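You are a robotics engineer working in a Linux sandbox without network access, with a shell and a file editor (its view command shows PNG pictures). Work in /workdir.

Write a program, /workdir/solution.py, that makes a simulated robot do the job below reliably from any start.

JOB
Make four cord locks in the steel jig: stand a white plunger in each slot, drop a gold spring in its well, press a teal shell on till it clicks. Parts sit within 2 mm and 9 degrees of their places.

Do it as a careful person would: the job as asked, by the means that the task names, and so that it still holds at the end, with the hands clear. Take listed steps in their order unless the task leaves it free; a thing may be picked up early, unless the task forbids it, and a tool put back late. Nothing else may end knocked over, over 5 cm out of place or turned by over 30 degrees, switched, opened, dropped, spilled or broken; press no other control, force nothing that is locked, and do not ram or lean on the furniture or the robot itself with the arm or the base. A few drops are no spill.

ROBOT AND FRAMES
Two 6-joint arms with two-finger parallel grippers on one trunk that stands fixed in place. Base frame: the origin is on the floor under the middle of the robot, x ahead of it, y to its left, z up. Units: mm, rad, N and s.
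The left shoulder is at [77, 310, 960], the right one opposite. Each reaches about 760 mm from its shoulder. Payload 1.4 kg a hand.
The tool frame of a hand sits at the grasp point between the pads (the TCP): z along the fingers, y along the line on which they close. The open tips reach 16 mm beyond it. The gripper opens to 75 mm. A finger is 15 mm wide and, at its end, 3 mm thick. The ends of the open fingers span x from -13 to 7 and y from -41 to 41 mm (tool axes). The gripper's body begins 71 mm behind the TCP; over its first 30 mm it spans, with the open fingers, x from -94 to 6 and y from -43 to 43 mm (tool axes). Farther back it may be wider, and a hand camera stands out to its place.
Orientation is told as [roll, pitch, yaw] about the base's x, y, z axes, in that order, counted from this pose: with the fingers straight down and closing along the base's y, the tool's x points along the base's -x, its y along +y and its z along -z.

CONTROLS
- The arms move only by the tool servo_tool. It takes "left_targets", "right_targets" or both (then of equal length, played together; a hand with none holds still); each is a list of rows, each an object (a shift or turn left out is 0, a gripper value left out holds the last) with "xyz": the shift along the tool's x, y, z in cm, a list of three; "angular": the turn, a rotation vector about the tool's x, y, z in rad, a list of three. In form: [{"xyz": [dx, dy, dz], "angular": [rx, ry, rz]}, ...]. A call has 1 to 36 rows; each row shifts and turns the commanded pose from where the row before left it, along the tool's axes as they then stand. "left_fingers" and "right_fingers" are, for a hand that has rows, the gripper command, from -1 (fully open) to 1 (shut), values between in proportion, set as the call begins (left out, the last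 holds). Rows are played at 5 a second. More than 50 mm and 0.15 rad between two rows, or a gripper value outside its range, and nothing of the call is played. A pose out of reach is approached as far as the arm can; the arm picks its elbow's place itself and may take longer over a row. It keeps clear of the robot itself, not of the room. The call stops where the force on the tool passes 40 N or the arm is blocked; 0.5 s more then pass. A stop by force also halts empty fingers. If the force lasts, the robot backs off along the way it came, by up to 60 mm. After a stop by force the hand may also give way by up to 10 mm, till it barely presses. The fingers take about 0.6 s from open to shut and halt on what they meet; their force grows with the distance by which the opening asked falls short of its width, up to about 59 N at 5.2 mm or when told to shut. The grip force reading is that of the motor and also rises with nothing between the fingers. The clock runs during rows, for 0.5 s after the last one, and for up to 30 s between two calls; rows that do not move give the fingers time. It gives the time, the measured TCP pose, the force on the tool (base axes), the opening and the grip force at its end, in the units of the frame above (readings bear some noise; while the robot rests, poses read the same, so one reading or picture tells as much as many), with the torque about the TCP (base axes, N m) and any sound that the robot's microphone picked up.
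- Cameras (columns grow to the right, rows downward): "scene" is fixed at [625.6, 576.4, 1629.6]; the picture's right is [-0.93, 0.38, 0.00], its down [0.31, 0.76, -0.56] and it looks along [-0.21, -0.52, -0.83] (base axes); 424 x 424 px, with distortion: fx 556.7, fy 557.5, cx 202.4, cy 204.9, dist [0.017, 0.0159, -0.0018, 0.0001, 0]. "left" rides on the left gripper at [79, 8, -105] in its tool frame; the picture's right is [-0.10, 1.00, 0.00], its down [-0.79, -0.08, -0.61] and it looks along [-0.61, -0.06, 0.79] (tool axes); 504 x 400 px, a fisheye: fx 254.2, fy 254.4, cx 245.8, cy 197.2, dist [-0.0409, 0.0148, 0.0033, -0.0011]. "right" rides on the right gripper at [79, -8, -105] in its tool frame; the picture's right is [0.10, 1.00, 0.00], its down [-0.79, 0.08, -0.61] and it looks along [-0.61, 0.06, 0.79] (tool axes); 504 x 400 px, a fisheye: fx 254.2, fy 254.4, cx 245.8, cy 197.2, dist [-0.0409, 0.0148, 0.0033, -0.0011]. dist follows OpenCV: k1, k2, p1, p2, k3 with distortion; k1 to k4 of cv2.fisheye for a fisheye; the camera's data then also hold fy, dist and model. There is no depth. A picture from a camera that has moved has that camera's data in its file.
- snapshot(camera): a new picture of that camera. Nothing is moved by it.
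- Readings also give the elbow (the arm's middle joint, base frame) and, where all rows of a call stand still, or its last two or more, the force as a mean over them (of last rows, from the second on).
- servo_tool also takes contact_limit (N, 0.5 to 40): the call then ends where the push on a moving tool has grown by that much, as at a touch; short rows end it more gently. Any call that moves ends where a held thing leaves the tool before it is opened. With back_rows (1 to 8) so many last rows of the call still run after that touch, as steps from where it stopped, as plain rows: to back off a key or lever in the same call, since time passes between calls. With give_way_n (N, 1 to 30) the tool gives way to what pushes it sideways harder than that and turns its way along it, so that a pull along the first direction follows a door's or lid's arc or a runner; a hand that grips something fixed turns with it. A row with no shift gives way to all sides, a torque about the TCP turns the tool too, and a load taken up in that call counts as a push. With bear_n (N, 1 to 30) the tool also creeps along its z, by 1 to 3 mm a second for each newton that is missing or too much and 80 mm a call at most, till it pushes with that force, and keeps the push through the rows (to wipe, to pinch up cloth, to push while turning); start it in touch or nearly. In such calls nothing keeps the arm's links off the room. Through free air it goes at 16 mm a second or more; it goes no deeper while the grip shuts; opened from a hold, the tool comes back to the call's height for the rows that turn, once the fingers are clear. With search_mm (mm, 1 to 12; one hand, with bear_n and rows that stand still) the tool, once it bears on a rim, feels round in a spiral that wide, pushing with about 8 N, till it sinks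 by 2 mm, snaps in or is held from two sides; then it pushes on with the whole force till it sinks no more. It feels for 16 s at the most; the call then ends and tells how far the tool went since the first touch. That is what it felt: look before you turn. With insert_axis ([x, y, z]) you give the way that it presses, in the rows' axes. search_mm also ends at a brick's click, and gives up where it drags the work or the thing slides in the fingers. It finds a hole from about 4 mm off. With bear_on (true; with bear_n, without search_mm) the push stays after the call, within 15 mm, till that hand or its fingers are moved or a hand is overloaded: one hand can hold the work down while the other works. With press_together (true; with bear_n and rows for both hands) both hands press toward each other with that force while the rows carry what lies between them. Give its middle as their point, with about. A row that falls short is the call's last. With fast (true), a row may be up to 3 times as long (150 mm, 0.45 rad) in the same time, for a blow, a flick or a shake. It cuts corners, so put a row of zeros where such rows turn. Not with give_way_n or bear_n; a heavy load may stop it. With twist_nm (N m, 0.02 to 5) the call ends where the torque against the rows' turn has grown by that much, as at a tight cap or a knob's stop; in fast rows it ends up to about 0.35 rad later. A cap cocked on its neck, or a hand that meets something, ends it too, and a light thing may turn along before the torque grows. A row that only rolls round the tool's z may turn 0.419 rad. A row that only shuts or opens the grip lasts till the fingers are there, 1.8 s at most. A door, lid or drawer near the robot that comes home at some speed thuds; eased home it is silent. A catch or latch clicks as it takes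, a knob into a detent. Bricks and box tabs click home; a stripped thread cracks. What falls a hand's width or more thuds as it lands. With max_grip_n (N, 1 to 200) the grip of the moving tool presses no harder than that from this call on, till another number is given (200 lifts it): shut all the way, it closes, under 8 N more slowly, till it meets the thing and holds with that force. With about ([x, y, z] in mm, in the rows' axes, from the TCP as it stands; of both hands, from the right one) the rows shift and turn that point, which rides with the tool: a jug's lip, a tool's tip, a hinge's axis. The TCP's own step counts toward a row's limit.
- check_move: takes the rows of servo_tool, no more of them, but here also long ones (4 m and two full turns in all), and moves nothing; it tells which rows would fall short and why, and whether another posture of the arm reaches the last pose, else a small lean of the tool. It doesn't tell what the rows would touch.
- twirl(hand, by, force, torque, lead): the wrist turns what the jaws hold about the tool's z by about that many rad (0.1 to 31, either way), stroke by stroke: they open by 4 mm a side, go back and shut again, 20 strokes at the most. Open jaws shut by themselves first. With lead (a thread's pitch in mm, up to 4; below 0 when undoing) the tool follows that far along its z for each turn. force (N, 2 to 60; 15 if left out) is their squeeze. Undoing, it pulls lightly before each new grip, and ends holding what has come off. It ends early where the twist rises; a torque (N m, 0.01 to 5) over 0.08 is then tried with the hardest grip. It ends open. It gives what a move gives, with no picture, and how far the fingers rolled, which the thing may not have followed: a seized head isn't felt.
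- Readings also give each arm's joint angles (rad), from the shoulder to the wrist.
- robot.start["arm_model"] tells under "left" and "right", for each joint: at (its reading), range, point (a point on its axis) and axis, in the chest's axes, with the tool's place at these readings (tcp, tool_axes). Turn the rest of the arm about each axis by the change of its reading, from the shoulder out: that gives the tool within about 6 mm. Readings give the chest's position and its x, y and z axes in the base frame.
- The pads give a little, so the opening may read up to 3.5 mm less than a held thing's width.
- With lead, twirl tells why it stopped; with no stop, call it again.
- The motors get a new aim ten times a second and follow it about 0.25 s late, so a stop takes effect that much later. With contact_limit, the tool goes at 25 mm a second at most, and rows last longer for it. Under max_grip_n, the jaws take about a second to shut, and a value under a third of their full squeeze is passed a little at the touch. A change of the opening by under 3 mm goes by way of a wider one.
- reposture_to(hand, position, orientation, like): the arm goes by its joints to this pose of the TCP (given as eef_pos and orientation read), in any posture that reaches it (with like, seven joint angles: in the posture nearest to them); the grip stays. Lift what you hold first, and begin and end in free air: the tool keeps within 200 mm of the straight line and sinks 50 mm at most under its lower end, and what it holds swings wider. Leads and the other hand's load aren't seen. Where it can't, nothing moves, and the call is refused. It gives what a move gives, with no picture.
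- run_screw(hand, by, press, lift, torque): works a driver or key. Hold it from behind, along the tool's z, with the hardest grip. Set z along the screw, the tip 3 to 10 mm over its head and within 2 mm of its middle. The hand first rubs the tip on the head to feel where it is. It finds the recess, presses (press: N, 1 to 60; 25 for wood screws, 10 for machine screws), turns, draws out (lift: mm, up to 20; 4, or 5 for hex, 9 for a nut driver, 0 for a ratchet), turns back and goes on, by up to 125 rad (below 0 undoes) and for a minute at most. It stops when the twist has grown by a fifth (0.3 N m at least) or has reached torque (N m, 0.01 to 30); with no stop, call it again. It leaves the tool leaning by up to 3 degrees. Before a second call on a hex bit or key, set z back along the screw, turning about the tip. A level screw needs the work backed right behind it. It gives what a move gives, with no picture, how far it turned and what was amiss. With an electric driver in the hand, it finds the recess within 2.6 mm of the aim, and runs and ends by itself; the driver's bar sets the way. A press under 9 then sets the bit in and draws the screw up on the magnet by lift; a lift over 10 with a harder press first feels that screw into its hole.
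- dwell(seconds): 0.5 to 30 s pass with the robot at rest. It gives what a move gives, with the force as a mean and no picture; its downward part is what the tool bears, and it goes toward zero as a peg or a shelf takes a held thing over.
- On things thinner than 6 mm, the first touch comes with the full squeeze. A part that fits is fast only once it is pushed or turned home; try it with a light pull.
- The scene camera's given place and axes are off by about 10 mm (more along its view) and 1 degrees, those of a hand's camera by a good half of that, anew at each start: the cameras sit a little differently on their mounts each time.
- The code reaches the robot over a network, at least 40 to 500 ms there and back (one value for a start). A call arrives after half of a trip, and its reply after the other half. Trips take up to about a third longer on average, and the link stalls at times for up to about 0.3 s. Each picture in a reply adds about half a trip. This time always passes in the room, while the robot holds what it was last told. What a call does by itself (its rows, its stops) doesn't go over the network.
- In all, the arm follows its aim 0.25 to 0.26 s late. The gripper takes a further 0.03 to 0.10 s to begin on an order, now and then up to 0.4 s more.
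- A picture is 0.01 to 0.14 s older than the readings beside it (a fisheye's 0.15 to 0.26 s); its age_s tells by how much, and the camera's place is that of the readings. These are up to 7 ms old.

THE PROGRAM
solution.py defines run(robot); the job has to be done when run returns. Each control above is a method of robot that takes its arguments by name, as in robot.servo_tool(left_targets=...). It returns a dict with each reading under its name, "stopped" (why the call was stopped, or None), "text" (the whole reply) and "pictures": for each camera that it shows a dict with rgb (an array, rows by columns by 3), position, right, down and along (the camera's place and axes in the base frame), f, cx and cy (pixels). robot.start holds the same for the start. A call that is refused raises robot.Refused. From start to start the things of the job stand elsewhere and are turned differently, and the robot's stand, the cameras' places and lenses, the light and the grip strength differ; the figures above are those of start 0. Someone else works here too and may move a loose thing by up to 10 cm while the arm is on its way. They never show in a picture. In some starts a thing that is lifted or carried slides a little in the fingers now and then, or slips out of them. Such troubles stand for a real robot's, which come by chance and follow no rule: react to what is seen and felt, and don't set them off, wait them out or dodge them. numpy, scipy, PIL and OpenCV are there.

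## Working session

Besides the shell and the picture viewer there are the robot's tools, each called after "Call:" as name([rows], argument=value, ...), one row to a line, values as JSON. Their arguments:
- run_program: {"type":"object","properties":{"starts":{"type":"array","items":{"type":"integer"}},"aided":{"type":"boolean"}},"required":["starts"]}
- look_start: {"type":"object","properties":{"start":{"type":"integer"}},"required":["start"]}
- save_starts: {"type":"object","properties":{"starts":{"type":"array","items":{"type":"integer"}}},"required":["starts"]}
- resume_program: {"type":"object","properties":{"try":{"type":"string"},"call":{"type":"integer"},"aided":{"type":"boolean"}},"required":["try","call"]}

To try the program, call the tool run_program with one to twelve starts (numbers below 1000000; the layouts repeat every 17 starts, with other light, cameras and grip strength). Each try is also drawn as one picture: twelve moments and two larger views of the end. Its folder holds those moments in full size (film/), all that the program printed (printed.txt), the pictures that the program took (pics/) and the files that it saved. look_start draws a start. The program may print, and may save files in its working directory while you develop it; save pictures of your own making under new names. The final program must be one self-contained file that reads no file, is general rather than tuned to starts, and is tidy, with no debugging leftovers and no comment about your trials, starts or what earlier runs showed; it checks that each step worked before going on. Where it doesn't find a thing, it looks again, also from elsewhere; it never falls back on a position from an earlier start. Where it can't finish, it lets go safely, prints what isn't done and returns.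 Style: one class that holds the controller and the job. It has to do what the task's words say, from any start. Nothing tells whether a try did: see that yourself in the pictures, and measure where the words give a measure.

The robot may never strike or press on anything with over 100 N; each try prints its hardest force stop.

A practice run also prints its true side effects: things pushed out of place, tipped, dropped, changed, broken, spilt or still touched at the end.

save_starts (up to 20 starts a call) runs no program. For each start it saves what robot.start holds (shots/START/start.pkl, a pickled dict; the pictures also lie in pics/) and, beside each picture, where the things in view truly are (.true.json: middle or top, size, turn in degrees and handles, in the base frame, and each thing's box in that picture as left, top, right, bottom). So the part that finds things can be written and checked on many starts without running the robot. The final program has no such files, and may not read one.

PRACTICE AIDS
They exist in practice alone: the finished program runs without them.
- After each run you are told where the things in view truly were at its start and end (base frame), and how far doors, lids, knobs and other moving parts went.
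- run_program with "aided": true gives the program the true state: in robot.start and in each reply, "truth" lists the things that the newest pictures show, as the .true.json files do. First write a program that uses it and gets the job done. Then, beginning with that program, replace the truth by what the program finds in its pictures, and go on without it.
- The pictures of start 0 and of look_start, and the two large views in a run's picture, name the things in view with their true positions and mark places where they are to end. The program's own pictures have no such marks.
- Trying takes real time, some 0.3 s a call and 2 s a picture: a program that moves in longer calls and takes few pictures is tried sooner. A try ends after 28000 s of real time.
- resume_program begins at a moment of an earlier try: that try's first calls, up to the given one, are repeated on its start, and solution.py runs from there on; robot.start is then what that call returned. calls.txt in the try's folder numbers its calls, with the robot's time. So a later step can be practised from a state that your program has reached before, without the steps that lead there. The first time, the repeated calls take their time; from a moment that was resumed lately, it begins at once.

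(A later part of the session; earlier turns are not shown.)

```bash
cd /workdir; cat src/c_vision.py; cat off.py; cat xbase.py; cat t9.py
```

```text
    # ---------------------------------------------------------------- pictures

    def make_view(self, hand, picture):
        read = self.read_pose(hand)
        view = SimpleNamespace(
            hand=hand, image=np.asarray(picture["rgb"], np.float32), read=read, posture=self.posture(hand, read),
            opening=self.reading[hand + "_opening"], focal=np.array([picture["f"], picture["fy"]]),
            centre=np.array([picture["cx"], picture["cy"]]), dist=np.array(picture["dist"]), seen={})
        self.mask_gripper(view)
        return view

    @staticmethod
    def project(view, camera, points):
        """Fisheye pixels of points, for a camera pose in the same frame."""
        local = (points - camera[0]) @ camera[1]
        radius = np.hypot(local[..., 0], local[..., 1]) + 1e-9
        angle = np.arctan2(radius, local[..., 2])
        angle = angle * np.polyval(np.r_[view.dist[::-1], 1.0], angle ** 2)
        return local[..., :2] * (angle / radius)[..., None] * view.focal + view.centre

    @staticmethod
    def rays(view, camera, pixels):
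        plane = (np.asarray(pixels, float) - view.centre) / view.focal
        radius = np.linalg.norm(plane, axis=-1, keepdims=True) + 1e-9
        angle = radius
        for _ in range(6):
            angle = radius / np.polyval(np.r_[view.dist[::-1], 1.0], angle ** 2)
        return np.concatenate([plane / radius * np.sin(angle), np.cos(angle)], -1) @ camera[1].T

    def camera_in_tool(self, hand):
        errors, mount = self.state[ARM_STATE[hand]], self.arms[hand].mount
        return turn(errors[3:6]) @ (mount[0] + errors[:3]), turn(errors[3:6]) @ mount[1]

    def fill_hull(self, mask, view, camera, points, value=0, margin=0):
        hull = cv2.convexHull(np.round(self.project(view, camera, np.array(points)) * 8).astype(np.int32))
        cv2.fillConvexPoly(mask, hull, value, shift=3)
        if margin:
            cv2.polylines(mask, [hull], True, value, 2 * margin + 1, shift=3)

    def mask_gripper(self, view):
        """Mark the pixels that show the room, not the gripper or the lens's rim."""
        view.free = np.zeros(view.image.shape[:2], np.uint8)
        cv2.circle(view.free, tuple(int(c) for c in view.centre), 262, 1, -1)
        view.free[[0, 1, -2, -1]] = view.free[:, [0, 1, -2, -1]] = 0
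        camera = self.camera_in_tool(view.hand)
        backs = {TIP: -6.0, -13.0: -22.0, -55.0: -70.0}
        for sign in (-1, 1):
            for levels in ((TIP, -13.0), (-13.0, -55.0)):
                corners = [(x, sign * (view.opening / 2 + y), z) for z in levels for x in (7.0, backs[z])
                           for y in (0.0, finger_thickness(z))]
                self.fill_hull(view.free, view, camera, corners, margin=3)
        wide = max(50.0, view.opening / 2 + 26)
        body = [(x, y, z) for x in (8.0, -90.0) for y in np.linspace(-wide, wide, 7) for z in (-54.0, -150.0)]
        self.fill_hull(view.free, view, camera, body, margin=3)

    @staticmethod
    def is_free(mask, pixels):
        columns, rows = np.moveaxis(np.round(pixels).astype(int), -1, 0)
        return mask[np.clip(rows, 0, mask.shape[0] - 1), np.clip(columns, 0, mask.shape[1] - 1)] > 0

    def find_edges(self, view, camera, edges, reach):
        """For each edge point, the strongest colour step within reach pixels across the edge."""
        points, tangents, normals = edges
        pixels = self.project(view, camera, points)
        along = unit(self.project(view, camera, points + 0.1 * tangents) - pixels)
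        across = along[:, ::-1] * [1, -1]
        across *= np.sign(((self.project(view, camera, points + 0.1 * normals) - pixels) * across).sum(1))[:, None]
        offsets = np.arange(-reach - 2, reach + 2.01, 0.25)
        line = pixels[:, None] + offsets[:, None] * across[:, None]
        profile = np.mean([sample(view.image, line + a * along[:, None]) for a in (-1.5, -0.5, 0.5, 1.5)], 0)
        slope = 4 * np.linalg.norm(ndimage.gaussian_filter1d(profile, 2.4, axis=1, order=1, mode="nearest"), axis=2)
        peaks = (slope >= np.roll(slope, 1, 1)) & (slope > np.roll(slope, -1, 1)) & (np.abs(offsets) <= reach)
        best = np.argmax(peaks * np.sqrt(slope) * np.exp(-0.5 * (offsets / reach) ** 2), 1)
        rows, index = np.arange(len(best)), np.clip(best, 1, len(offsets) - 2)
        before, peak, after = (slope[rows, index + k] for k in (-1, 0, 1))
        offset = offsets[index] + 0.125 * (before - after) / np.minimum(before - 2 * peak + after, -1e-6)
        return pixels + np.where(best > 0, offset, 0)[:, None] * across, across, np.where(best > 0, peak, 0.0)

    def calibrate_fingers(self, views):
        """Place a hand's camera relative to its fingertips, from pictures at different openings."""
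        arm = self.arms[views[0].hand]
        levels = np.r_[np.arange(12.0, -11, -2), np.arange(-17.0, -48, -4)]
        models = []
        for view in views:
            points, tangents, normals = [], [], []
            for sign in (-1, 1):
                for z in levels:
                    points.append((7.0, sign * (view.opening / 2 + finger_thickness(z)), z))
                    tangents.append((0.0, sign * (finger_thickness(z + 1) - finger_thickness(z)), 1.0))
                    normals.append((0.0, sign, 0.0))
                points += [(5.5, sign * (view.opening / 2 + 0.9), TIP)] * 3
                tangents += [(0.0, 1.0, 0.0)] * 3
                normals += [(1.0, 0.0, 1.0)] * 3
            models.append([np.array(part, float) for part in (points, tangents, normals)])

        def mount(change):
            return turn(change[3:]) @ (arm.mount[0] + change[:3]), turn(change[3:]) @ arm.mount[1]

        steps = np.arange(-15.0, 15.1, 1.0)
        shifts = np.stack(np.meshgrid(steps, steps, steps[::2]), -1).reshape(-1, 3) @ arm.mount[1].T
        score = -np.linalg.norm(shifts, axis=1) * 0.002
        for view, (points, tangents, _) in zip(views, models):
            along = self.project(view, arm.mount, points + tangents) - self.project(view, arm.mount, points)
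            angle = 2 * np.arctan2(along[:, 0], -along[:, 1])
            field = sample(edge_field(view.image, 1.0), self.project(view, arm.mount, points - shifts[:, None]))
            score = score + (field[..., 0] * np.cos(angle) + field[..., 1] * np.sin(angle)).mean(1) / len(views)
        change, prior = np.r_[shifts[np.argmax(score)], 0, 0, 0], np.diag(1 / np.repeat([8.0, 0.008], 3) ** 2)
        for reach in (4, 3, 2, 2):
            marks = [self.find_edges(view, mount(change), model, reach) for view, model in zip(views, models)]
            strength = np.concatenate([np.minimum(mark[2] / 15, 1) ** 2 for mark in marks])

            def misses(value):
                return np.concatenate([((self.project(view, mount(value), model[0]) - mark[0]) * mark[1]).sum(1)
                                       for view, model, mark in zip(views, models, marks)])

            for _ in range(3):
                miss = misses(change)
                slopes = np.stack([(misses(change + h) - miss) / h.sum() for h in np.diag([.01] * 3 + [1e-4] * 3)], 1)
                weighted = slopes.T * strength / (1 + (miss / (reach / 4)) ** 2) ** 2 / 0.5 ** 2
                change = change - np.linalg.solve(weighted @ slopes + prior, weighted @ miss + prior @ change)
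        self.debug = misses(change), strength, change
        if np.mean((np.abs(misses(change)) < 0.8) & (strength > 0.1)) < 0.55:
            return False
        arm.mount = mount(change)
        for view in views:
            self.mask_gripper(view)
        return True

import pickle, json, numpy as np, cv2, time
from types import SimpleNamespace
import job
from job import *
np.set_printoptions(suppress=True,linewidth=200,precision=2)
def save(name,im): cv2.imwrite(name,np.clip(im,0,255).astype(np.uint8)[...,::-1])
def mk(st): return CordLockJob(SimpleNamespace(start=st))
def logviews(path):
    L=pickle.load(open(path,'rb')); J=mk(L[0][2]); out={}
    for i,(n,k,r) in enumerate(L):
        if 'left_eef_pos' in r: J.reading=r
        if n=='snapshot' and k['camera']!='scene': out[i]=J.make_view(k['camera'],r['pictures'][k['camera']])
    return J,out,L
def grid(ims,cols):
    ims=list(ims); h=max(i.shape[0] for i in ims); w=max(i.shape[1] for i in ims)
    ims=[np.pad(i,((0,h-i.shape[0]),(0,w-i.shape[1]),(0,0))) for i in ims]
    while len(ims)%cols: ims.append(ims[0]*0)
    return np.vstack([np.hstack(ims[i:i+cols]) for i in range(0,len(ims),cols)])
import numpy as np, pickle, time
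from scipy.spatial.transform import Rotation as Rot
R0=np.diag([-1.,1,-1])
def ori(o): return Rot.from_euler('xyz',o).as_matrix()@R0
def rv(v):
    t=np.linalg.norm(v)
    if t<1e-12: return np.eye(3)
    x,y,z=np.asarray(v)/t; K=np.array([[0,-z,y],[z,0,-x],[-y,x,0]])
    return np.eye(3)+np.sin(t)*K+(1-np.cos(t))*K@K
def log3(R): return Rot.from_matrix(R).as_rotvec()
def toolR(yaw,tilt=0): return Rot.from_euler('yz',[-tilt,yaw],degrees=True).as_matrix()@R0
class Arm:
    def __init__(s,st,h):
        m=st['arm_model'][h]; I=[0,1,3,4,5,6]
        s.at=np.array(m['at'])[I]; s.rng=np.array(m['range'])[I]; c=np.array(st['chest position'])
        s.pt=np.array(m['point'])[I]+c; s.ax=np.array(m['axis'])[I]; s.ax/=np.linalg.norm(s.ax,axis=1)[:,None]
        s.tcp=np.array(m['tcp'])+c; s.R=Rot.from_matrix(np.array(m['tool_axes']).T).as_matrix()
        s.q0=np.array([0,0,1,1,1,0])*np.pi/2
        p,R,A,P=s.chain(s.q0); s.P0=P; s.sg=np.sign([A[0,2],A[4,0],A[5,2]])
        s.wrist=R.T@(np.array([P[5,0],P[5,1],P[4,2]])-p)
    def chain(s,q):
        R=np.eye(3);t=np.zeros(3);A=[];P=[]
        for i in range(6):
            A.append(R@s.ax[i]);P.append(R@s.pt[i]+t)
            r=rv(s.ax[i]*(q[i]-s.at[i])); t=t+R@(s.pt[i]-r@s.pt[i]); R=R@r
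        return R@s.tcp+t,R@s.R,np.array(A),np.array(P)
    def fk(s,q): return s.chain(q)[:2]
    def ik(s,p,R):
        P=s.P0; w=p+R@s.wrist-P[0]; az=np.arctan2(w[1],w[0])
        ph,a5,a6=Rot.from_matrix(rv([0,0,-az])@R@R0).as_euler('YXZ')
        d=P[3,2]-P[4,2]; r=np.hypot(w[0],w[1])-(P[1,0]-P[0,0])+d*np.sin(ph); z=w[2]+P[0,2]-P[1,2]+d*np.cos(ph)
        l1=P[2,2]-P[1,2]; f=P[3]-P[2]; l2=np.hypot(f[0],f[2]); c=(r*r+z*z-l1*l1-l2*l2)/(2*l1*l2)
        if abs(c)>=1: return None
        b=np.arccos(c); q2=np.arctan2(r,z)-np.arctan2(l2*np.sin(b),l1+l2*c); q3=b+np.arctan2(f[2],f[0])
        q=np.array([az*s.sg[0],q2,q3,np.pi+ph-q2-q3,np.pi/2+a5*s.sg[1],a6*s.sg[2]])
        return q if b>0.15 and np.all(q>s.rng[:,0]+.04) and np.all(q<s.rng[:,1]-.04) else None
class X:
    def __init__(s,robot):
        s.r=robot; s.last=robot.start; s.log=[('start',{},robot.start)]
        s.cmd={h:s.pose(h) for h in ('left','right')}; s.arm={h:Arm(robot.start,h) for h in s.cmd}
    def pose(s,h): return np.array(s.last[h+'_eef_pos'],float),ori(s.last[h+'_orientation'])
    def call(s,name,**k):
        r=getattr(s.r,name)(**k); s.log.append((name,k,r))
        if 'left_eef_pos' in r: s.last=r
        return r
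    def move(s,h,p,R=None,f=None,step=35,still=0,**k):
        p0,Ra=s.cmd[h]; p=np.array(p,float); a=s.arm[h]
        if R is None: R=Ra
        qa,qb=a.ik(p0,Ra),a.ik(p,R)
        if qb is None: print('unreachable',p); return None
        n=int(max(1,np.ceil(np.linalg.norm(p-p0)/step),np.ceil(np.linalg.norm(log3(Ra.T@R))/0.12)))
        if n>1 and np.abs(qa-qb).max()>0.25:
            n=max(n,int(np.abs(qa-qb).max()/0.12)+1)
            W=[a.fk(qa+(qb-qa)*i/n) for i in range(1,n)]+[(p,R)]
            for i,w in enumerate(W): w[0][2]=max(w[0][2],p0[2]+(p[2]-p0[2])*(i+1)/n)
        else: W=[(p0+(p-p0)*i/n,Ra@rv(log3(Ra.T@R)*i/n)) for i in range(1,n+1)]
        rows=[];pc,Rc=p0,Ra
        for w,Rw in W:
            rows.append({'xyz':list(Rc.T@(w-pc)/10),'angular':list(log3(Rc.T@Rw))}); pc,Rc=w,Rw
        k[h+'_targets']=rows+[{'xyz':[0,0,0]}]*still
        if f is not None: k[h+'_fingers']=f
        r=s.call('servo_tool',**k); s.cmd[h]=(p,R)
        q,Q=s.pose(h)
        print(len(s.log)-1,h[0],'t',r['time_s'],'cmd',p.round(2),'pos',q,'err',(q-p).round(1),np.degrees(log3(Q@R.T)).round(2),'F',r[h+'_contact_force'],'open',r[h+'_opening'],r[h+'_grip_force'],r['stopped'] or '')
        if r['stopped']: s.cmd[h]=s.pose(h)
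        return r
    def by(s,h,d,**k): return s.move(h,s.cmd[h][0]+np.array(d,float),**k)
    def snap(s,c): return s.call('snapshot',camera=c)
def run(robot):
    x=X(robot)
    try: go(x)
    finally: pickle.dump(x.log,open('log.pkl','wb'))
from off import *
C=[];M=[]
for s in range(17):
    st=pickle.load(open(f'shots/{s}/start.pkl','rb')); J=mk(st)
    for h in HANDS:
        v=J.make_view(h,st['pictures'][h]); ok=J.calibrate_fingers([v]); m,w,c=J.debug; C.append(c); M.append(np.where((w>0.3)&(np.abs(m)<1.5),m,np.nan))
        print(s,h,ok,c[:3],np.degrees(c[3:]),np.mean(np.abs(m)<0.8).round(2))
print(np.mean(C,0),np.std(C,0)); print(np.nanmedian(M,0).reshape(2,-1))
ims=[]
for run in ('006_start3','006_start8'):
  J,V,L=logviews(f'runs/{run}/log.pkl')
  for h in HANDS:
    W=[v for v in V.values() if v.hand==h]; m0=J.arms[h].mount
    for sel in ([0],[0,1],[0,2],[0,5,7],[1,5],[0,8,12,16]):
        J.arms[h].mount=m0; ok=J.calibrate_fingers([W[k] for k in sel]); m,w,c=J.debug; print(h,sel,ok,J.arms[h].mount[0],np.degrees(c[3:]),np.mean(np.abs(m)<0.8).round(2),m[np.abs(m)<.8].std().round(2))
    print(m.reshape(8,-1).round(1)[:4])
    for k in (0,8): ims.append(W[k].image*(0.6+0.6*W[k].free[...,None])+30*(1-W[k].free[...,None]))
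save('pics/m.png',grid(ims[:6],3))
```

View /workdir/start0/pics/000_scene.png

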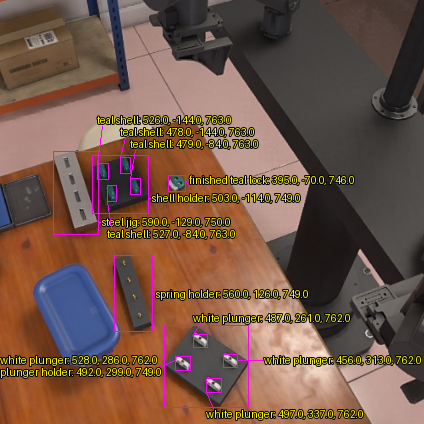

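```bash
cd /workdir; cat t5.py; ls runs/006_start3 runs/006_start3/pics | head -80; cat shots/0/pics/*scene*.true.json | head -c 3000; cat runs/006_start3/printed.txt | head -60
```

```text
from vis import *
from xbase import Arm, log3
import sys
np.set_printoptions(suppress=True,linewidth=200)
path=sys.argv[1]
L=pickle.load(open(path,'rb')); st=L[0][2]; T={t['name']:t for t in st['truth']}
V=views(path)
SZ={'steel jig':(188,44,760.6),'plunger holder':(110,84,758),'shell holder':(110,84,758),'spring holder':(140,30,758)}
names=list(SZ); O0=np.array([[*T[n]['centre'][:2],np.radians(T[n]['yaw'])] for n in names])
MOD=[outline(*SZ[n][:2],z=SZ[n][2]) for n in names]
def tau(a,q):
    p,R,A,P=a.chain(q); pts=[(P[2],1.5,2),(P[3],1.0,3),(p+R@[-44,0,-120],1.0,6)]
    return np.array([sum(m*np.cross(c-P[j],[0,0,-1])@A[j] for c,m,k in pts if k>j) for j in range(6)])/100
def campose(a,v,th):
    i,h,c,l=v; q=np.array(l[h+'_joint angles'])[[0,1,3,4,5,6]]
    pr,Rr=np.array(l[h+'_eef_pos']),ori(l[h+'_orientation'])
    p0,R0=a.fk(q); p1,R1=a.fk(q+th[6:12]+np.r_[0,th[12:16],0]*tau(a,q))
    D=R1@R0.T; Rt=D@Rr; pt=p1+D@(pr-p0)
    return Rt@rv(th[3:6])@Rr.T@c.R, pt+Rt@(Rr.T@(c.p-pr)+th[:3])
def gmask(c,l,h,uv):
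    w=l[h+'_opening']*0.95; u=np.abs(uv[:,0]-252); v=uv[:,1]
    return (v>285)&(u<150)|((v>160)&(u>w-20)&(u<w+25+(v-160)*0.6))
out={}
for h in ('left','right'):
    a=Arm(st,h); W=[v for v in V if v[1]==h]; n=len(W)
    sig=np.r_[[5]*3,[.01]*3,[.03]*6,[.02]*4,[.5,.5,.008]*4,[1.0,1,1,.007,.007,.007]*n]
    x=np.zeros(len(sig)); meas={}
    def pose(x,k):
        R,p=campose(a,W[k],x[:16]); d=x[28+6*k:34+6*k]; r=rv(d[3:]); piv=p+R[:,2]*130
        return r@R,piv+r@(p-piv)+d[:3]
    def pts(x):
        O=O0+x[16:28].reshape(4,3); M=[place(m,[*o[:2],0],o[2]) for m,o in zip(MOD,O)]
        return [np.vstack([m[i] for m in M]) for i in range(3)]
    def res(x,k):
        R,p=pose(x,k); m,nn,ok=meas[k]; return ((W[k][2].pix((pts(x)[0]-p)@R)-m)*nn).sum(1)
    def lin(k,sc):
        idx=np.r_[np.arange(28),28+6*k+np.arange(6)]; r=res(x,k); J=np.zeros((len(r),len(x)))
        for j in idx:
            e=np.zeros(len(x)); e[j]=sig[j]*1e-3; J[:,j]=(res(x+e,k)-r)/e[j]
        w=meas[k][2]/(1+(r/sc)**2)**2/0.6**2
        return J.T@(w[:,None]*J),J.T@(w*r)
    def meas_k(k,rng):
        c=W[k][2]; R,p=pose(x,k); P=pts(x); m,nn,ok,b=measure(c,c.rgb.astype(np.float32),R,p,*P,rng)
        meas[k]=(m,nn,ok&~gmask(c,W[k][3],h,m)&(np.linalg.norm(P[0]-p,axis=1)<330))
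    A=np.diag(1/sig**2); 
    for k in range(n):
        xp=x.copy()
        for rng in (16,10,6,4,2.5):
            meas_k(k,rng)
            for it in range(2):
                H,g=lin(k,rng/3/(1+it)); x=x-np.linalg.solve(A+H,g+A@(x-xp))
        A=A+H
    for it in range(3):
        A=np.diag(1/sig**2); G=A@x
        for k in range(n):
            meas_k(k,2.5); H,g=lin(k,0.4); A=A+H; G=G+g
        x=x-np.linalg.solve(A,G)
    sd=np.sqrt(np.diag(np.linalg.inv(A)))
    print(h,'mount',x[:3].round(2),np.degrees(x[3:6]).round(2),'dq',np.degrees(x[6:12]).round(2),'c',np.degrees(x[12:16]).round(2))
    print('   sd',sd[:3].round(2),np.degrees(sd[3:16]).round(2)); print('obj',x[16:28].round(2))
    for k in range(n):
        r=res(x,k); ok=meas[k][2]; inl=ok&(np.abs(r)<0.8); d=x[28+6*k:34+6*k]
        print(W[k][0],ok.sum(),inl.sum(),r[inl].std().round(2),r[inl].mean().round(2),d[:3].round(2),np.degrees(d[3:]).round(2),'tau',tau(a,np.array(W[k][3][h+'_joint angles'])[[0,1,3,4,5,6]]).round(1))
        out[W[k][0]]=(*pose(x,k),O0+x[16:28].reshape(4,3))
    out[h]=x[:16]
pickle.dump(out,open(path.replace('log.pkl','fit.pkl'),'wb'))
runs/006_start3:
calls.txt
film
film.png
fit.pkl
log.pkl
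pics
printed.txt
solution.py

runs/006_start3/pics:
000_left.json
000_left.png
000_right.json
000_right.png
000_scene.json
000_scene.png
003_left.json
003_left.png
006_left.json
006_left.png
009_left.json
009_left.png
013_left.json
013_left.png
016_left.json
016_left.png
021_left.json
021_left.png
026_left.json
026_left.png
031_left.json
031_left.png
036_left.json
036_left.png
040_left.json
040_left.png
045_left.json
045_left.png
050_left.json
050_left.png
054_left.json
054_left.png
058_left.json
058_left.png
061_left.json
061_left.png
066_left.json
066_left.png
071_left.json
071_left.png
075_left.json
075_left.png
080_left.json
080_left.png
085_left.json
085_left.png
088_left.json
088_left.png
092_left.json
092_left.png
097_left.json
097_left.png
102_left.json
102_left.png
107_left.json
107_left.png
111_left.json
111_left.png
116_right.json
116_right.png
118_right.json
118_right.png
122_right.json
122_right.png
125_right.json
125_right.png
128_right.json
128_right.png
133_right.json
{"time_s": 0.0, "things": [{"name": "steel jig", "centre": [590.0, -129.0, 750.0], "size": [188.0, 44.0, 21.0], "yaw": -93.0, "tilt": 0, "foot_top_z": [740.0, 761.0], "box": [53, 151, 98, 234]}, {"name": "white plunger", "centre": [456.0, 313.0, 762.0], "size": [26.0, 6.0, 19.0], "yaw": -59.0, "tilt": 0, "foot_top_z": [752.0, 771.0], "box": [223, 354, 237, 367]}, {"name": "white plunger", "centre": [487.0, 261.0, 762.0], "size": [26.0, 6.0, 19.0], "yaw": -59.0, "tilt": 0, "foot_top_z": [752.0, 771.0], "box": [193, 334, 207, 347]}, {"name": "white plunger", "centre": [497.0, 337.0, 762.0], "size": [26.0, 6.0, 19.0], "yaw": -59.0, "tilt": 0, "foot_top_z": [752.0, 771.0], "box": [206, 378, 221, 392]}, {"name": "white plunger", "centre": [528.0, 286.0, 762.0], "size": [26.0, 6.0, 19.0], "yaw": -59.0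, "tilt": 0, "foot_top_z": [752.0, 771.0], "box": [175, 356, 190, 370]}, {"name": "teal shell", "centre": [479.0, -84.0, 763.0], "size": [35.0, 11.0, 24.0], "yaw": -91.0, "tilt": 0, "foot_top_z": [751.0, 775.0], "box": [130, 178, 140, 194]}, {"name": "teal shell", "centre": [478.0, -144.0, 763.0], "size": [35.0, 11.0, 24.0], "yaw": -91.0, "tilt": 0, "foot_top_z": [751.0, 775.0], "box": [120, 157, 130, 173]}, {"name": "teal shell", "centre": [527.0, -84.0, 763.0], "size": [35.0, 11.0, 24.0], "yaw": -91.0, "tilt": 0, "foot_top_z": [751.0, 775.0], "box": [107, 185, 116, 201]}, {"name": "teal shell", "centre": [526.0, -144.0, 763.0], "size": [35.0, 11.0, 24.0], "yaw": -91.0, "tilt": 0, "foot_top_z": [751.0, 775.0], "box": [97, 163, 108, 179]}, {"name": "finished teal lock", "centre": [395.0, -70.0, 746.0], "size": [35.0, 30.0, 11.0], "yaw": -78.0, "tilt": 0, "foot_top_z": [740.0, 751.0], "box": [168, 175, 185, 191]}, {"name": "shell holder", "centre": [503.0, -114.0, 749.0], "size": [110.0, 84.0, 18.0], "yaw": -91.0, "tilt": 0, "foot_top_z": [740.0, 758.0], "box": [92, 155, 148, 213]}, {"name": "narrow yellow prong", "centre": [368.0, 663.0, 745.0], "size": [23.0, 10.0, 41.0], "yaw": -94.0, "tilt": 90, "foot_top_z": [740.0, 750.0]}, {"name": "plunger holder", "centre": [492.0, 299.0, 749.0], "size": [110.0, 84.0, 18.0], "yaw": -59.0, "tilt": 0, "foot_top_z": [740.0, 758.0], "box": [164, 325, 248, 407]}, {"name": "spring holder", "centre": [560.0, 126.0, 749.0], "size": [140.0, 30.0, 18.0], "yaw": -94.0, "tilt": 0, "foot_top_z": [740.0, 758.0], "box": [114, 255, 152, 331]}]}1 r t 2.6 cmd [ 260. -460.  980.] pos [ 260.8 -458.7  978.2] err [ 0.8  1.3 -1.8] [-0.4   0.17 -0.29] F [2.2, -0.9, 0.8] open 75.0 0.0 
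2 l t 4.0 cmd [380. 120. 900.] pos [377.3 121.3 901.3] err [-2.7  1.3  1.3] [-0.12  0.4   0.17] F [-2.8, 2.0, -0.6] open 75.1 0.1 
4 l t 6.3 cmd [380. 120. 900.] pos [378.2 120.6 900.7] err [-1.8  0.6  0.7] [-0.23  0.23  0.23] F [-2.3, 1.4, 0.0] open 0.1 39.1 
6 l t 8.4 cmd [400.68  31.41 823.6 ] pos [400.7  30.1 824.4] err [ 0.  -1.3  0.8] [-0.28  0.48 -0.47] F [-1.3, 0.4, 1.2] open 14.8 0.1 
7 l t 9.3 cmd [400.68  31.41 808.6 ] pos [399.6  30.2 809.6] err [-1.1 -1.2  1. ] [-0.32  0.25 -0.33] F [0.6, 0.0, 0.0] open 14.8 0.1 
9 l t 10.4 cmd [398.09  24.2  810.  ] pos [397.3  24.  809.7] err [-0.8 -0.2 -0.3] [-0.21  0.1  -0.31] F [0.4, 0.1, 0.1] open 14.8 0.2 
10 l t 11.3 cmd [400.68  31.41 808.6 ] pos [400.2  31.4 806.7] err [-0.5 -0.  -1.9] [-0.09 -0.14  0.41] F [-1.5, 1.6, -0.4] open 14.8 0.1 
12 l t 12.4 cmd [403.36  38.62 807.42] pos [402.5  38.7 805.6] err [-0.9  0.1 -1.8] [ 0.   -0.25  0.43] F [0.2, 0.0, -1.3] open 14.8 0.0 
13 l t 13.3 cmd [400.68  31.41 808.6 ] pos [399.9  32.7 806.5] err [-0.8  1.3 -2.1] [-0.22  0.26 -0.16] F [1.3, -1.5, -1.6] open 14.8 0.1 
15 l t 14.4 cmd [400.68  31.41 823.6 ] pos [400.4  32.6 820. ] err [-0.3  1.2 -3.6] [-0.36  0.13 -0.12] F [0.1, 0.1, -1.7] open 14.8 0.0 
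16 l t 16.0 cmd [380.26  10.95 830.23] pos [381.3  12.1 829.1] err [ 1.   1.1 -1.1] [ 0.04 -0.18  0.36] F [-0.7, -0.4, -1.2] open 14.8 0.1 
17 l t 16.8 cmd [380.26  10.95 815.23] pos [379.9  12.  816.3] err [-0.4  1.   1.1] [ 0.22 -0.02  0.28] F [-0.1, -0.9, 0.1] open 14.8 0.1 
19 l t 18.0 cmd [380.26  10.95 830.23] pos [380.7  12.1 828.3] err [ 0.4  1.1 -1.9] [ 0.08 -0.08  0.36] F [0.9, -0.7, -1.6] open 14.8 0.0 
20 l t 21.6 cmd [382.99  44.53 828.24] pos [383.5  44.8 828.5] err [0.5 0.3 0.3] [-0.23 -0.   -0.26] F [-1.1, 0.2, 0.7] open 14.8 0.1 
21 l t 22.5 cmd [382.99  44.53 813.24] pos [383.3  44.4 814.6] err [ 0.3 -0.1  1.4] [-0.06  0.19 -0.05] F [-0.7, 0.2, 0.3] open 14.8 0.1 
23 l t 23.6 cmd [382.99  44.53 828.24] pos [382.4  45.  826.2] err [-0.6  0.5 -2. ] [-0.03  0.3  -0.03] F [1.2, -1.7, -1.2] open 14.8 0.1 
24 l t 27.3 cmd [364.55  24.54 830.08] pos [367.4  25.1 830.5] err [2.8 0.6 0.4] [ 0.13 -0.42  0.39] F [-5.1, 3.6, 1.0] open 14.8 0.1 
25 l t 28.2 cmd [364.55  24.54 815.08] pos [365.9  25.7 816.5] err [1.3 1.2 1.4] [ 0.23 -0.26  0.21] F [-0.1, -0.2, 0.6] open 14.8 0.1 
27 l t 29.3 cmd [364.55  24.54 830.08] pos [364.6  25.  827.9] err [ 0.   0.5 -2.2] [ 0.39 -0.07  0.08] F [0.9, -1.4, -1.6] open 14.8 0.1 
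28 l t 32.6 cmd [392.89  77.57 832.13] pos [390.1  76.6 830.1] err [-2.8 -1.  -2. ] [ 0.05  0.28 -0.29] F [2.9, -1.2, -0.4] open 14.8 0.1 
29 l t 33.5 cmd [392.89  77.57 817.13] pos [392.   77.1 818.1] err [-0.9 -0.5  1. ] [-0.11  0.15 -0.11] F [-0.5, -0.7, 1.0] open 14.8 0.1 
31 l t 34.6 cmd [392.89  77.57 832.13] pos [392.2  76.  829.5] err [-0.7 -1.6 -2.6] [ 0.02  0.17 -0.23] F [1.9, -0.7, -0.6] open 14.8 0.0 
32 l t 35.9 cmd [353.71  77.16 826.92] pos [353.9  76.  825.3] err [ 0.2 -1.2 -1.6] [-0.23  0.09 -0.11] F [1.6, -1.7, -0.9] open 14.8 0.0 
33 l t 36.8 cmd [353.71  77.16 811.92] pos [353.3  76.5 812.4] err [-0.4 -0.7  0.5] [-0.18  0.2  -0.1 ] F [0.8, 0.3, 1.1] open 14.8 0.0 
35 l t 37.9 cmd [353.71  77.16 826.92] pos [352.5  76.8 824.4] err [-1.2 -0.4 -2.5] [-0.16  0.25 -0.03] F [-0.1, 0.1, -2.5] open 14.8 0.0 
36 l t 40.6 cmd [393.56  46.89 835.59] pos [394.   46.8 836.1] err [ 0.4 -0.1  0.5] [ 0.03 -0.39  0.39] F [-4.6, 2.6, -0.4] open 14.8 0.0 
37 l t 41.5 cmd [393.56  46.89 820.59] pos [394.6  48.2 822.2] err [1.  1.3 1.6] [ 0.15 -0.38  0.37] F [-0.7, 0.0, 1.6] open 14.8 0.1 
39 l t 42.6 cmd [393.56  46.89 835.59] pos [394.6  48.1 831.4] err [ 1.   1.2 -4.2] [ 0.29 -0.08  0.34] F [-0.1, -0.3, -1.1] open 14.8 0.1 
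40 l t 44.9 cmd [363.17  66.28 834.82] pos [362.5  66.4 832.6] err [-0.7  0.1 -2.2] [ 0.01  0.54 -0.41] F [1.8, -2.0, -0.8] open 14.8 0.0 
41 l t 45.8 cmd [363.17  66.28 819.82] pos [362.8  66.6 819.9] err [-0.4  0.3  0.1] [-0.19  0.36 -0.07] F [-0.2, -0.8, 1.4] open 14.8 0.0 
43 l t 47.0 cmd [363.17  66.28 834.82] pos [362.9  66.2 833.2] err [-0.3 -0.1 -1.6] [-0.19  0.36 -0.13] F [1.7, -0.6, -0.7] open 14.8 0.1 
44 l t 49.9 cmd [292.23 267.72 838.83] pos [292.7 268.8 837.9] err [ 0.5  1.1 -0.9] [0.27 0.33 0.57] F [1.3, -0.5, -0.1] open 14.8 0.1 
45 l t 50.8 cmd [292.23 267.72 823.83] pos [291.8 269.9 823.3] err [-0.4  2.2 -0.5] [0.28 0.1  0.57] F [0.0, -1.2, 1.3] open 14.8 0.1 
47 l t 51.9 cmd [292.65 265.48 823.7 ] pos [291.6 266.4 823.1] err [-1.   0.9 -0.6] [-0.38  0.27 -0.31] F [1.5, 1.2, -0.2] open 14.8 0.0 
48 l t 52.8 cmd [292.23 267.72 823.83] pos [291.9 267.8 823.3] err [-0.3  0.1 -0.5] [ 0.12 -0.14  0.26] F [2.0, -0.2, -0.6] open 14.8 0.1 
50 l t 53.9 cmd [292.14 269.94 824.05] pos [292.6 270.2 823. ] err [ 0.5  0.3 -1.1] [0.2  0.02 0.26] F [-2.4, 0.3, 0.2] open 14.8 0.0 
51 l t 54.8 cmd [292.23 267.72 823.83] pos [291.9 267.2 822.6] err [-0.3 -0.5 -1.2] [-0.4   0.06 -0.21] F [2.1, 0.4, 0.1] open 14.8 0.1 
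53 l t 55.9 cmd [292.23 267.72 838.83] pos [292.2 267.4 838.4] err [-0.  -0.3 -0.4] [-0.39 -0.11 -0.1 ] F [0.1, 0.6, -2.3] open 14.8 0.0 
54 l t 58.4 cmd [318.18 247.08 824.79] pos [316.3 246.7 825.3] err [-1.9 -0.4  0.5] [-0.13  0.35 -0.3 ] F [-0.5, 0.5, 1.5] open 14.8 0.1 
55 l t 59.2 cmd [318.18 247.08 809.79] pos [316.4 246.4 811.2] err [-1.8 -0.7  1.4] [-0.24  0.3  -0.23] F [0.9, -0.1, 1.3] open 14.8 0.1 
57 l t 60.4 cmd [318.18 247.08 824.79] pos [316.2 247.1 823.6] err [-2.   0.  -1.2] [-0.31  0.09 -0.25] F [0.3, -1.0, -1.8] open 14.8 0.0 
58 l t 64.8 cmd [311.48 254.35 836.14] pos [311.8 254.8 836.2] err [0.3 0.5 0.1] [ 0.04 -0.28  0.62] F [-2.2, 2.0, 0.1] open 14.8 0.0 
59 l t 65.7 cmd [311.48 254.35 821.14] pos [310.7 254.7 822.7] err [-0.8  0.4  1.6] [ 0.24 -0.02  0.26] F [0.5, 0.6, 0.8] open 14.8 0.0 
61 l t 66.8 cmd [311.48 254.35 836.14] pos [311.1 254.6 833.6] err [-0.4  0.3 -2.5] [0.2  0.08 0.29] F [1.5, -0.2, -2.2] open 14.8 0.0 
62 l t 67.9 cmd [316.46 260.6  835.98] pos [315.2 261.2 834.7] err [-1.3  0.6 -1.3] [ 0.34 -0.03  0.5 ] F [1.8, 0.5, -0.3] open 14.8 0.1 
63 l t 68.7 cmd [316.46 260.6  820.98] pos [317.2 261.3 820.2] err [ 0.7  0.7 -0.8] [ 0.34 -0.28  0.48] F [0.3, -0.4, 0.7] open 14.8 0.0 
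65 l t 69.9 cmd [316.46 260.6  835.98] pos [318.6 261.1 832.5] err [ 2.1  0.5 -3.5] [ 0.28 -0.44  0.42] F [2.0, -0.9, -0.7] open 14.8 0.1 
66 l t 71.8 cmd [287.32 241.07 842.37] pos [287.  242.3 840.6] err [-0.3  1.2 -1.8] [0.26 0.11 0.32] F [1.7, -0.4, 0.8] open 14.8 0.1 
67 l t 72.7 cmd [287.32 241.07 827.37] pos [287.3 242.9 826.5] err [-0.   1.8 -0.9] [ 0.22 -0.06  0.34] F [0.6, -0.4, 0.7] open 14.8 0.0 
69 l t 73.8 cmd [287.32 241.07 842.37] pos [287.3 242.4 840.6] err [-0.   1.3 -1.8] [ 0.19 -0.17  0.12] F [-0.5, -0.2, -1.8] open 14.8 0.1 
70 l t 76.4 cmd [310.84 -57.5  842.98] pos [312.6 -56.  845.6] err [1.8 1.5 2.6] [-0.11 -0.31  0.41] F [-2.4, 3.4, -0.2] open 14.8 0.0 
71 l t 77.4 cmd [310.84 -57.5  827.98] pos [312.1 -56.1 830.4] err [1.3 1.4 2.4] [ 0.2  -0.08  0.13] F [0.2, -0.7, 0.1] open 14.8 0.1 
73 l t 78.5 cmd [305.   -57.32 828.15] pos [305.5 -56.4 829.2] err [0.5 0.9 1. ] [-0.23  0.28 -0.14] F [-0.9, 2.0, -0.1] open 14.8 0.1 
74 l t 79.4 cmd [310.84 -57.5  827.98] pos [311.4 -55.8 828.2] err [0.6 1.7 0.2] [ 0.16 -0.03  0.13] F [0.0, 0.0, -0.4] open 14.8 0.0 
76 l t 80.5 cmd [316.68 -57.78 828.32] pos [317.8 -57.5 829.5] err [1.1 0.3 1.2] [ 0.13 -0.27  0.4 ] F [-1.6, 1.5, -0.5] open 14.8 0.1 
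77 l t 81.4 cmd [310.84 -57.5  827.98] pos [311.5 -58.1 828.4] err [ 0.7 -0.6  0.4] [-0.44  0.3  -0.08] F [-0.6, -0.6, -0.1] open 14.8 0.0 
79 l t 82.5 cmd [310.84 -57.5  842.98] pos [310.5 -60.  840.5] err [-0.3 -2.5 -2.5] [-0.34  0.09 -0.18] F [-0.1, -0.4, -2.1] open 14.8 0.0 
80 l t 88.6 cmd [301.58 -40.3  839.21] pos [300.4 -39.9 838.4] err [-1.2  0.4 -0.8] [-0.1   0.24 -0.39] F [2.3, -2.1, -0.5] open 14.8 0.0 
81 l t 89.5 cmd [301.58 -40.3  824.21] pos [301.5 -40.7 827.5] err [-0.1 -0.4  3.3] [-0.4  -0.1  -0.35] F [0.7, 0.6, 1.4] open 14.8 0.0 
83 l t 90.6 cmd [301.58 -40.3  839.21] pos [300.6 -38.7 837.1] err [-1.   1.6 -2.1] [-0.25  0.07 -0.31] F [-0.6, -0.8, -1.2] open 14.8 0.1 
```

```bash
cd /workdir; python3 mont.py runs/006_start3/pics/003_left.png runs/006_start3/pics/009_left.png runs/006_start3/pics/021_left.png runs/006_start3/pics/050_left.png runs/006_start3/pics/066_left.png runs/006_start3/pics/075_left.png -c 3 -s 1.3; cat mont.py
```

```text
import sys
from PIL import Image, ImageDraw
def mont(files,out,cols=3,crop=None,scale=1):
    ims=[]
    for f in files:
        im=Image.open(f).convert('RGB')
        if crop: im=im.crop(crop)
        if scale!=1: im=im.resize((int(im.width*scale),int(im.height*scale)),Image.BICUBIC)
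        ImageDraw.Draw(im).text((2,2),f.split('/')[-1],fill=(255,255,0)); ims.append(im)
    w=max(i.width for i in ims);h=max(i.height for i in ims)
    W=Image.new('RGB',(w*cols,h*((len(ims)+cols-1)//cols)))
    for i,im in enumerate(ims): W.paste(im,(w*(i%cols),h*(i//cols)))
    W.save(out)
if __name__=='__main__':
    import argparse
    a=argparse.ArgumentParser(); a.add_argument('files',nargs='+'); a.add_argument('-o',default='pics/m.png'); a.add_argument('-c',type=int,default=3); a.add_argument('-s',type=float,default=1); a.add_argument('-b')
    a=a.parse_args(); mont(a.files,a.o,a.c,tuple(map(int,a.b.split(','))) if a.b else None,a.s)
```

View /workdir/pics/m.png

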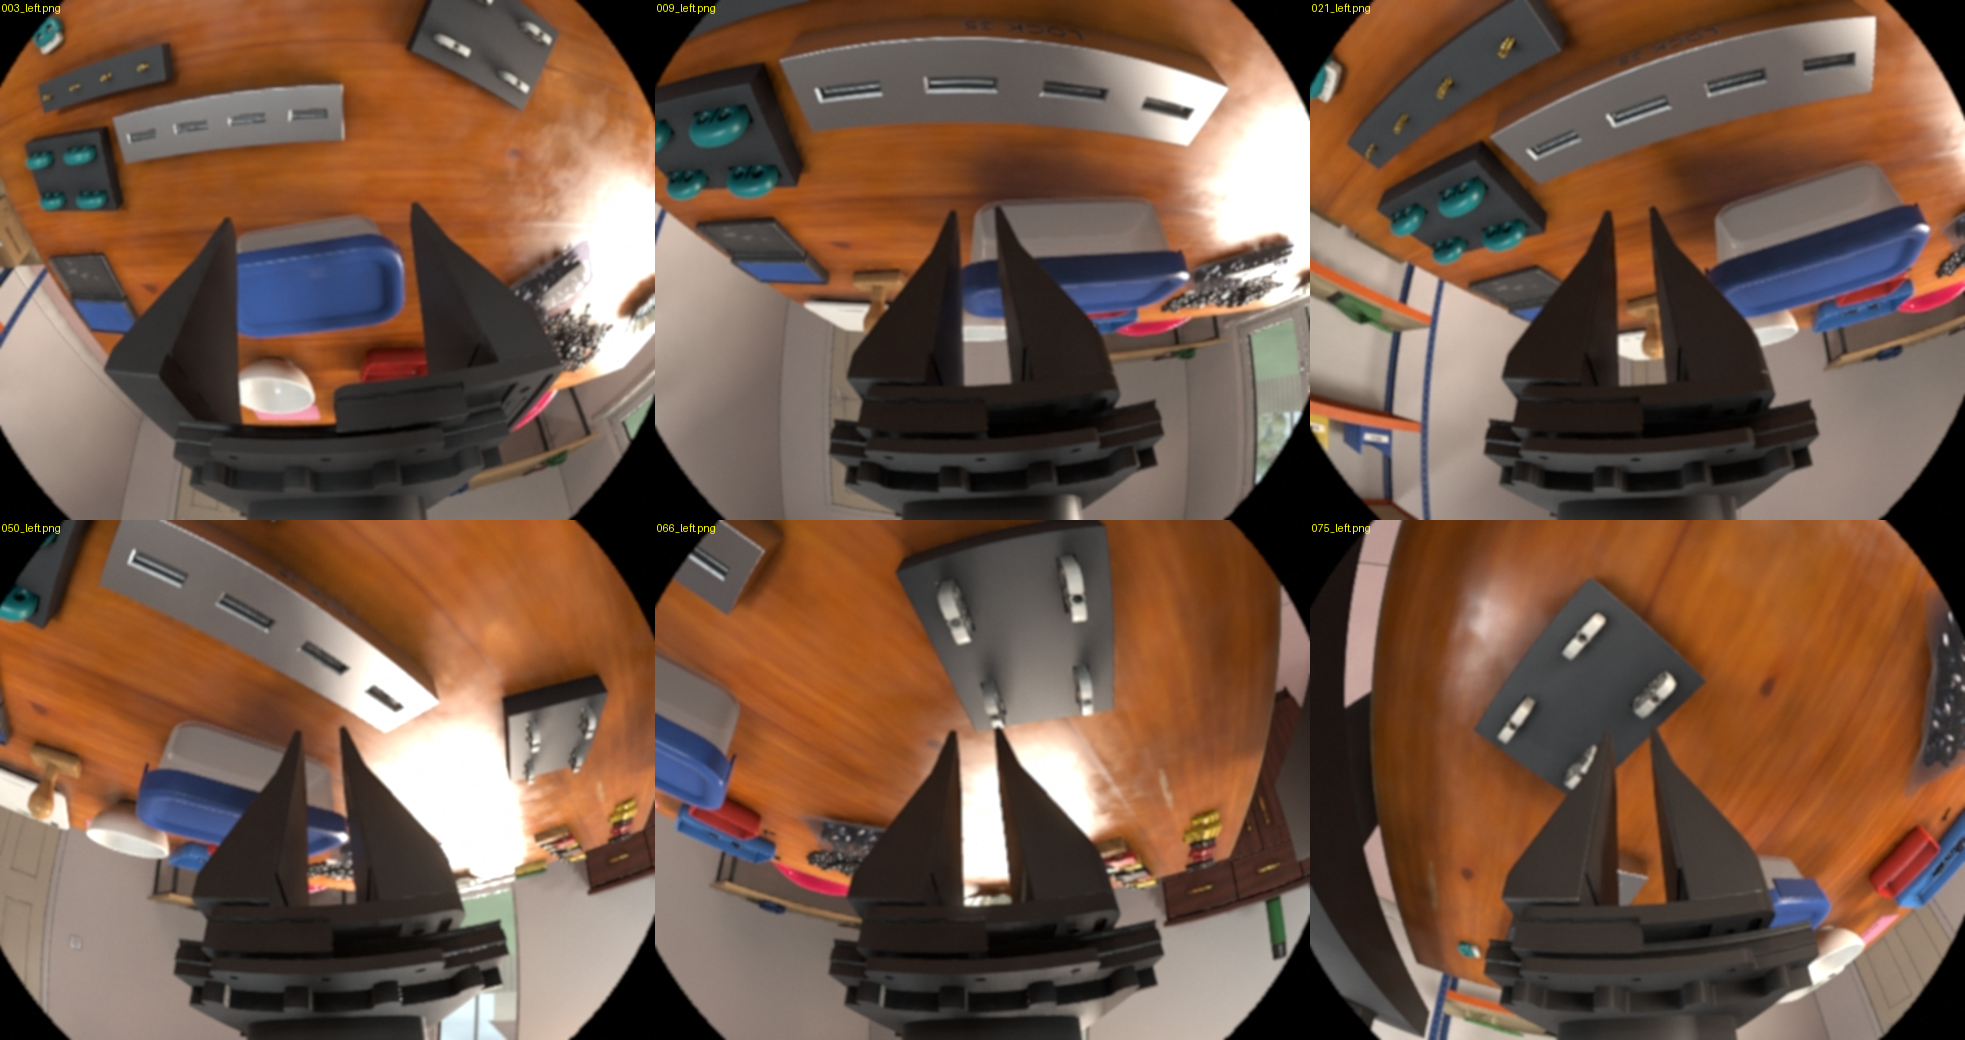

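```bash
cd /workdir; python3 mont.py runs/006_start3/pics/026_left.png runs/006_start3/pics/031_left.png runs/006_start3/pics/036_left.png runs/006_start3/pics/040_left.png runs/006_start3/pics/045_left.png runs/006_start3/pics/054_left.png -c 3 -s 2.2 -b 110,0,400,230; cat vis.py | head -80
```

```text
import numpy as np, cv2, pickle
from scipy.spatial.transform import Rotation as Rot
from scipy import ndimage as ndi
from kin import rv, ori
class Cam:
    def __init__(s,pic):
        s.rgb=pic['rgb']; s.p=np.array(pic['position'],float)
        U,_,V=np.linalg.svd(np.array([pic['right'],pic['down'],pic['along']],float).T); s.R=U@V
        s.f=np.array([pic['f'],pic.get('fy',pic['f'])]); s.c=np.array([pic['cx'],pic['cy']]); s.k=np.array(pic['dist']); s.fish=pic['model']=='fisheye'
    def pix(s,X):
        if s.fish:
            r=np.hypot(X[...,0],X[...,1])+1e-9; t=np.arctan2(r,X[...,2]); t2=t*t;k=s.k
            d=t*(1+t2*(k[0]+t2*(k[1]+t2*(k[2]+t2*k[3]))))
            return X[...,:2]*(d/r)[...,None]*s.f+s.c
        x=X[...,:2]/X[...,2:]; r2=(x*x).sum(-1,keepdims=True)
        return x*(1+s.k[0]*r2+s.k[1]*r2*r2)*s.f+s.c
    def proj(s,P): return s.pix((np.asarray(P,float)-s.p)@s.R)
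    def ray(s,uv):
        x=(np.asarray(uv,float)-s.c)/s.f; d=np.linalg.norm(x,axis=-1,keepdims=True)+1e-12; t=d.copy();k=s.k
        for i in range(8):
            t2=t*t; t=d/(1+t2*(k[0]+t2*(k[1]+t2*(k[2]+t2*k[3]))))
        return np.concatenate([x/d*np.sin(t),np.cos(t)],-1)
    def hit(s,uv,z):
        r=s.ray(uv)@s.R.T; return s.p+r*((z-s.p[2])/r[...,2:])
    def rect(s,c,yaw,z,w,h,res):
        a,b=np.meshgrid(np.arange(-w/2,w/2,res),np.arange(h/2,-h/2,-res)); cs,sn=np.cos(yaw),np.sin(yaw)
        P=np.stack([c[0]+cs*a-sn*b,c[1]+sn*a+cs*b,a*0+z],-1); uv=s.proj(P).astype(np.float32)
        return cv2.remap(s.rgb,uv[...,0],uv[...,1],cv2.INTER_CUBIC)
def views(path):
    L=pickle.load(open(path,'rb')); out=[]; last=L[0][2]
    for i,(n,k,r) in enumerate(L):
        if 'left_eef_pos' in r: last=r
        if n=='snapshot':
            h=k['camera']; out.append((i,h,Cam(r['pictures'][h]),last))
    return out
def save(name,im): cv2.imwrite(name,im[...,::-1])
def outline(L,W,z=0.,step=4.,c=(0,0),gap=2.):
    P=[];T=[];N=[]
    for half,off,t,n in ((L/2,W/2,(1,0),(0,1)),(L/2,W/2,(1,0),(0,-1)),(W/2,L/2,(0,1),(1,0)),(W/2,L/2,(0,1),(-1,0))):
        k=max(2,int(2*(half-gap)/step)+1)
        for a in np.linspace(-half+gap,half-gap,k):
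            P.append([c[0]+a*t[0]+off*n[0],c[1]+a*t[1]+off*n[1],z]);T.append([*t,0]);N.append([*n,0])
    return np.array(P),np.array(T,float),np.array(N,float)
def profiles(img,uv,t,n,rng,step=0.25,along=(-1.5,-0.5,0.5,1.5)):
    s=np.arange(-rng-1.5,rng+1.5+1e-6,step); acc=0
    for a in along:
        q=(uv[:,None]+a*t[:,None]+s[None,:,None]*n[:,None]).astype(np.float32)
        acc=acc+np.stack([ndi.map_coordinates(img[...,c],[q[...,1],q[...,0]],order=1,mode='nearest') for c in range(3)],-1)
    return s,acc/len(along)
def measure(cam,img,Rc,pc,P,T,N,rng):
    X=(P-pc)@Rc; uv=cam.pix(X); t=cam.pix(X+0.1*T@Rc)-uv; t/=np.linalg.norm(t,axis=1)[:,None]
    n=np.stack([t[:,1],-t[:,0]],1); n*=np.sign(((cam.pix(X+0.1*N@Rc)-uv)*n).sum(1))[:,None]
    s,pr=profiles(img,uv,t,n,rng)
    g=np.linalg.norm(ndi.gaussian_filter1d(pr,2.4,axis=1,order=1,mode='nearest'),axis=2)*4
    w=g*np.exp(-0.5*(s/rng)**2); w[:,np.abs(s)>rng]=0
    pk=np.zeros_like(g,bool); pk[:,1:-1]=(g[:,1:-1]>=g[:,:-2])&(g[:,1:-1]>g[:,2:])
    i=np.argmax(w*pk,1); ok=(i>0); i=np.clip(i,1,len(s)-2); r=np.arange(len(i))
    a,b,c=g[r,i-1],g[r,i],g[r,i+1]; d=s[i]+0.25*0.5*(a-c)/np.minimum(a-2*b+c,-1e-6)
    H,Wd=img.shape[:2]
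    ok&=(uv[:,0]>4)&(uv[:,0]<Wd-5)&(uv[:,1]>4)&(uv[:,1]<H-5)&(np.linalg.norm(uv-cam.c,axis=1)<255)&(b>3)
    return uv+d[:,None]*n,n,ok,b
def fit(cam,P,T,N,Rc=None,pc=None,ranges=(14,9,6,4,2.5,2.5),prior=(10,0.05)):
    img=cam.rgb.astype(np.float32); R0,p0=(cam.R,cam.p) if Rc is None else (Rc,pc); x=np.zeros(6)
    def pose(x): return rv(x[3:])@R0,p0+x[:3]
    Pi=np.diag(np.repeat(1/np.array(prior)**2,3))
    for rng in ranges:
        m,n,ok,b=measure(cam,img,*pose(x),P,T,N,rng)
        def res(x):
            R,p=pose(x); return ((cam.pix((P-p)@R)-m)*n).sum(1)
        for it in range(5):
            r=res(x); J=np.stack([(res(x+e)-r)/e.sum() for e in np.diag([.01]*3+[1e-4]*3)],1)
            sc=max(0.3,rng/4/(1+it)); w=ok/(1+(r/sc)**2)**2/0.5**2
            A=J.T@(w[:,None]*J)+Pi; x=x-np.linalg.solve(A,J.T@(w*r)+Pi@x)
    r=res(x); inl=ok&(np.abs(r)<0.8)
    return (*pose(x),dict(r=r,ok=ok,inl=inl,m=m,n=n,cov=np.linalg.inv(A)))
def place(M,c,yaw):
    R=rv(np.array([0,0,yaw])); return M[0]@R.T+c,M[1]@R.T,M[2]@R.T
```

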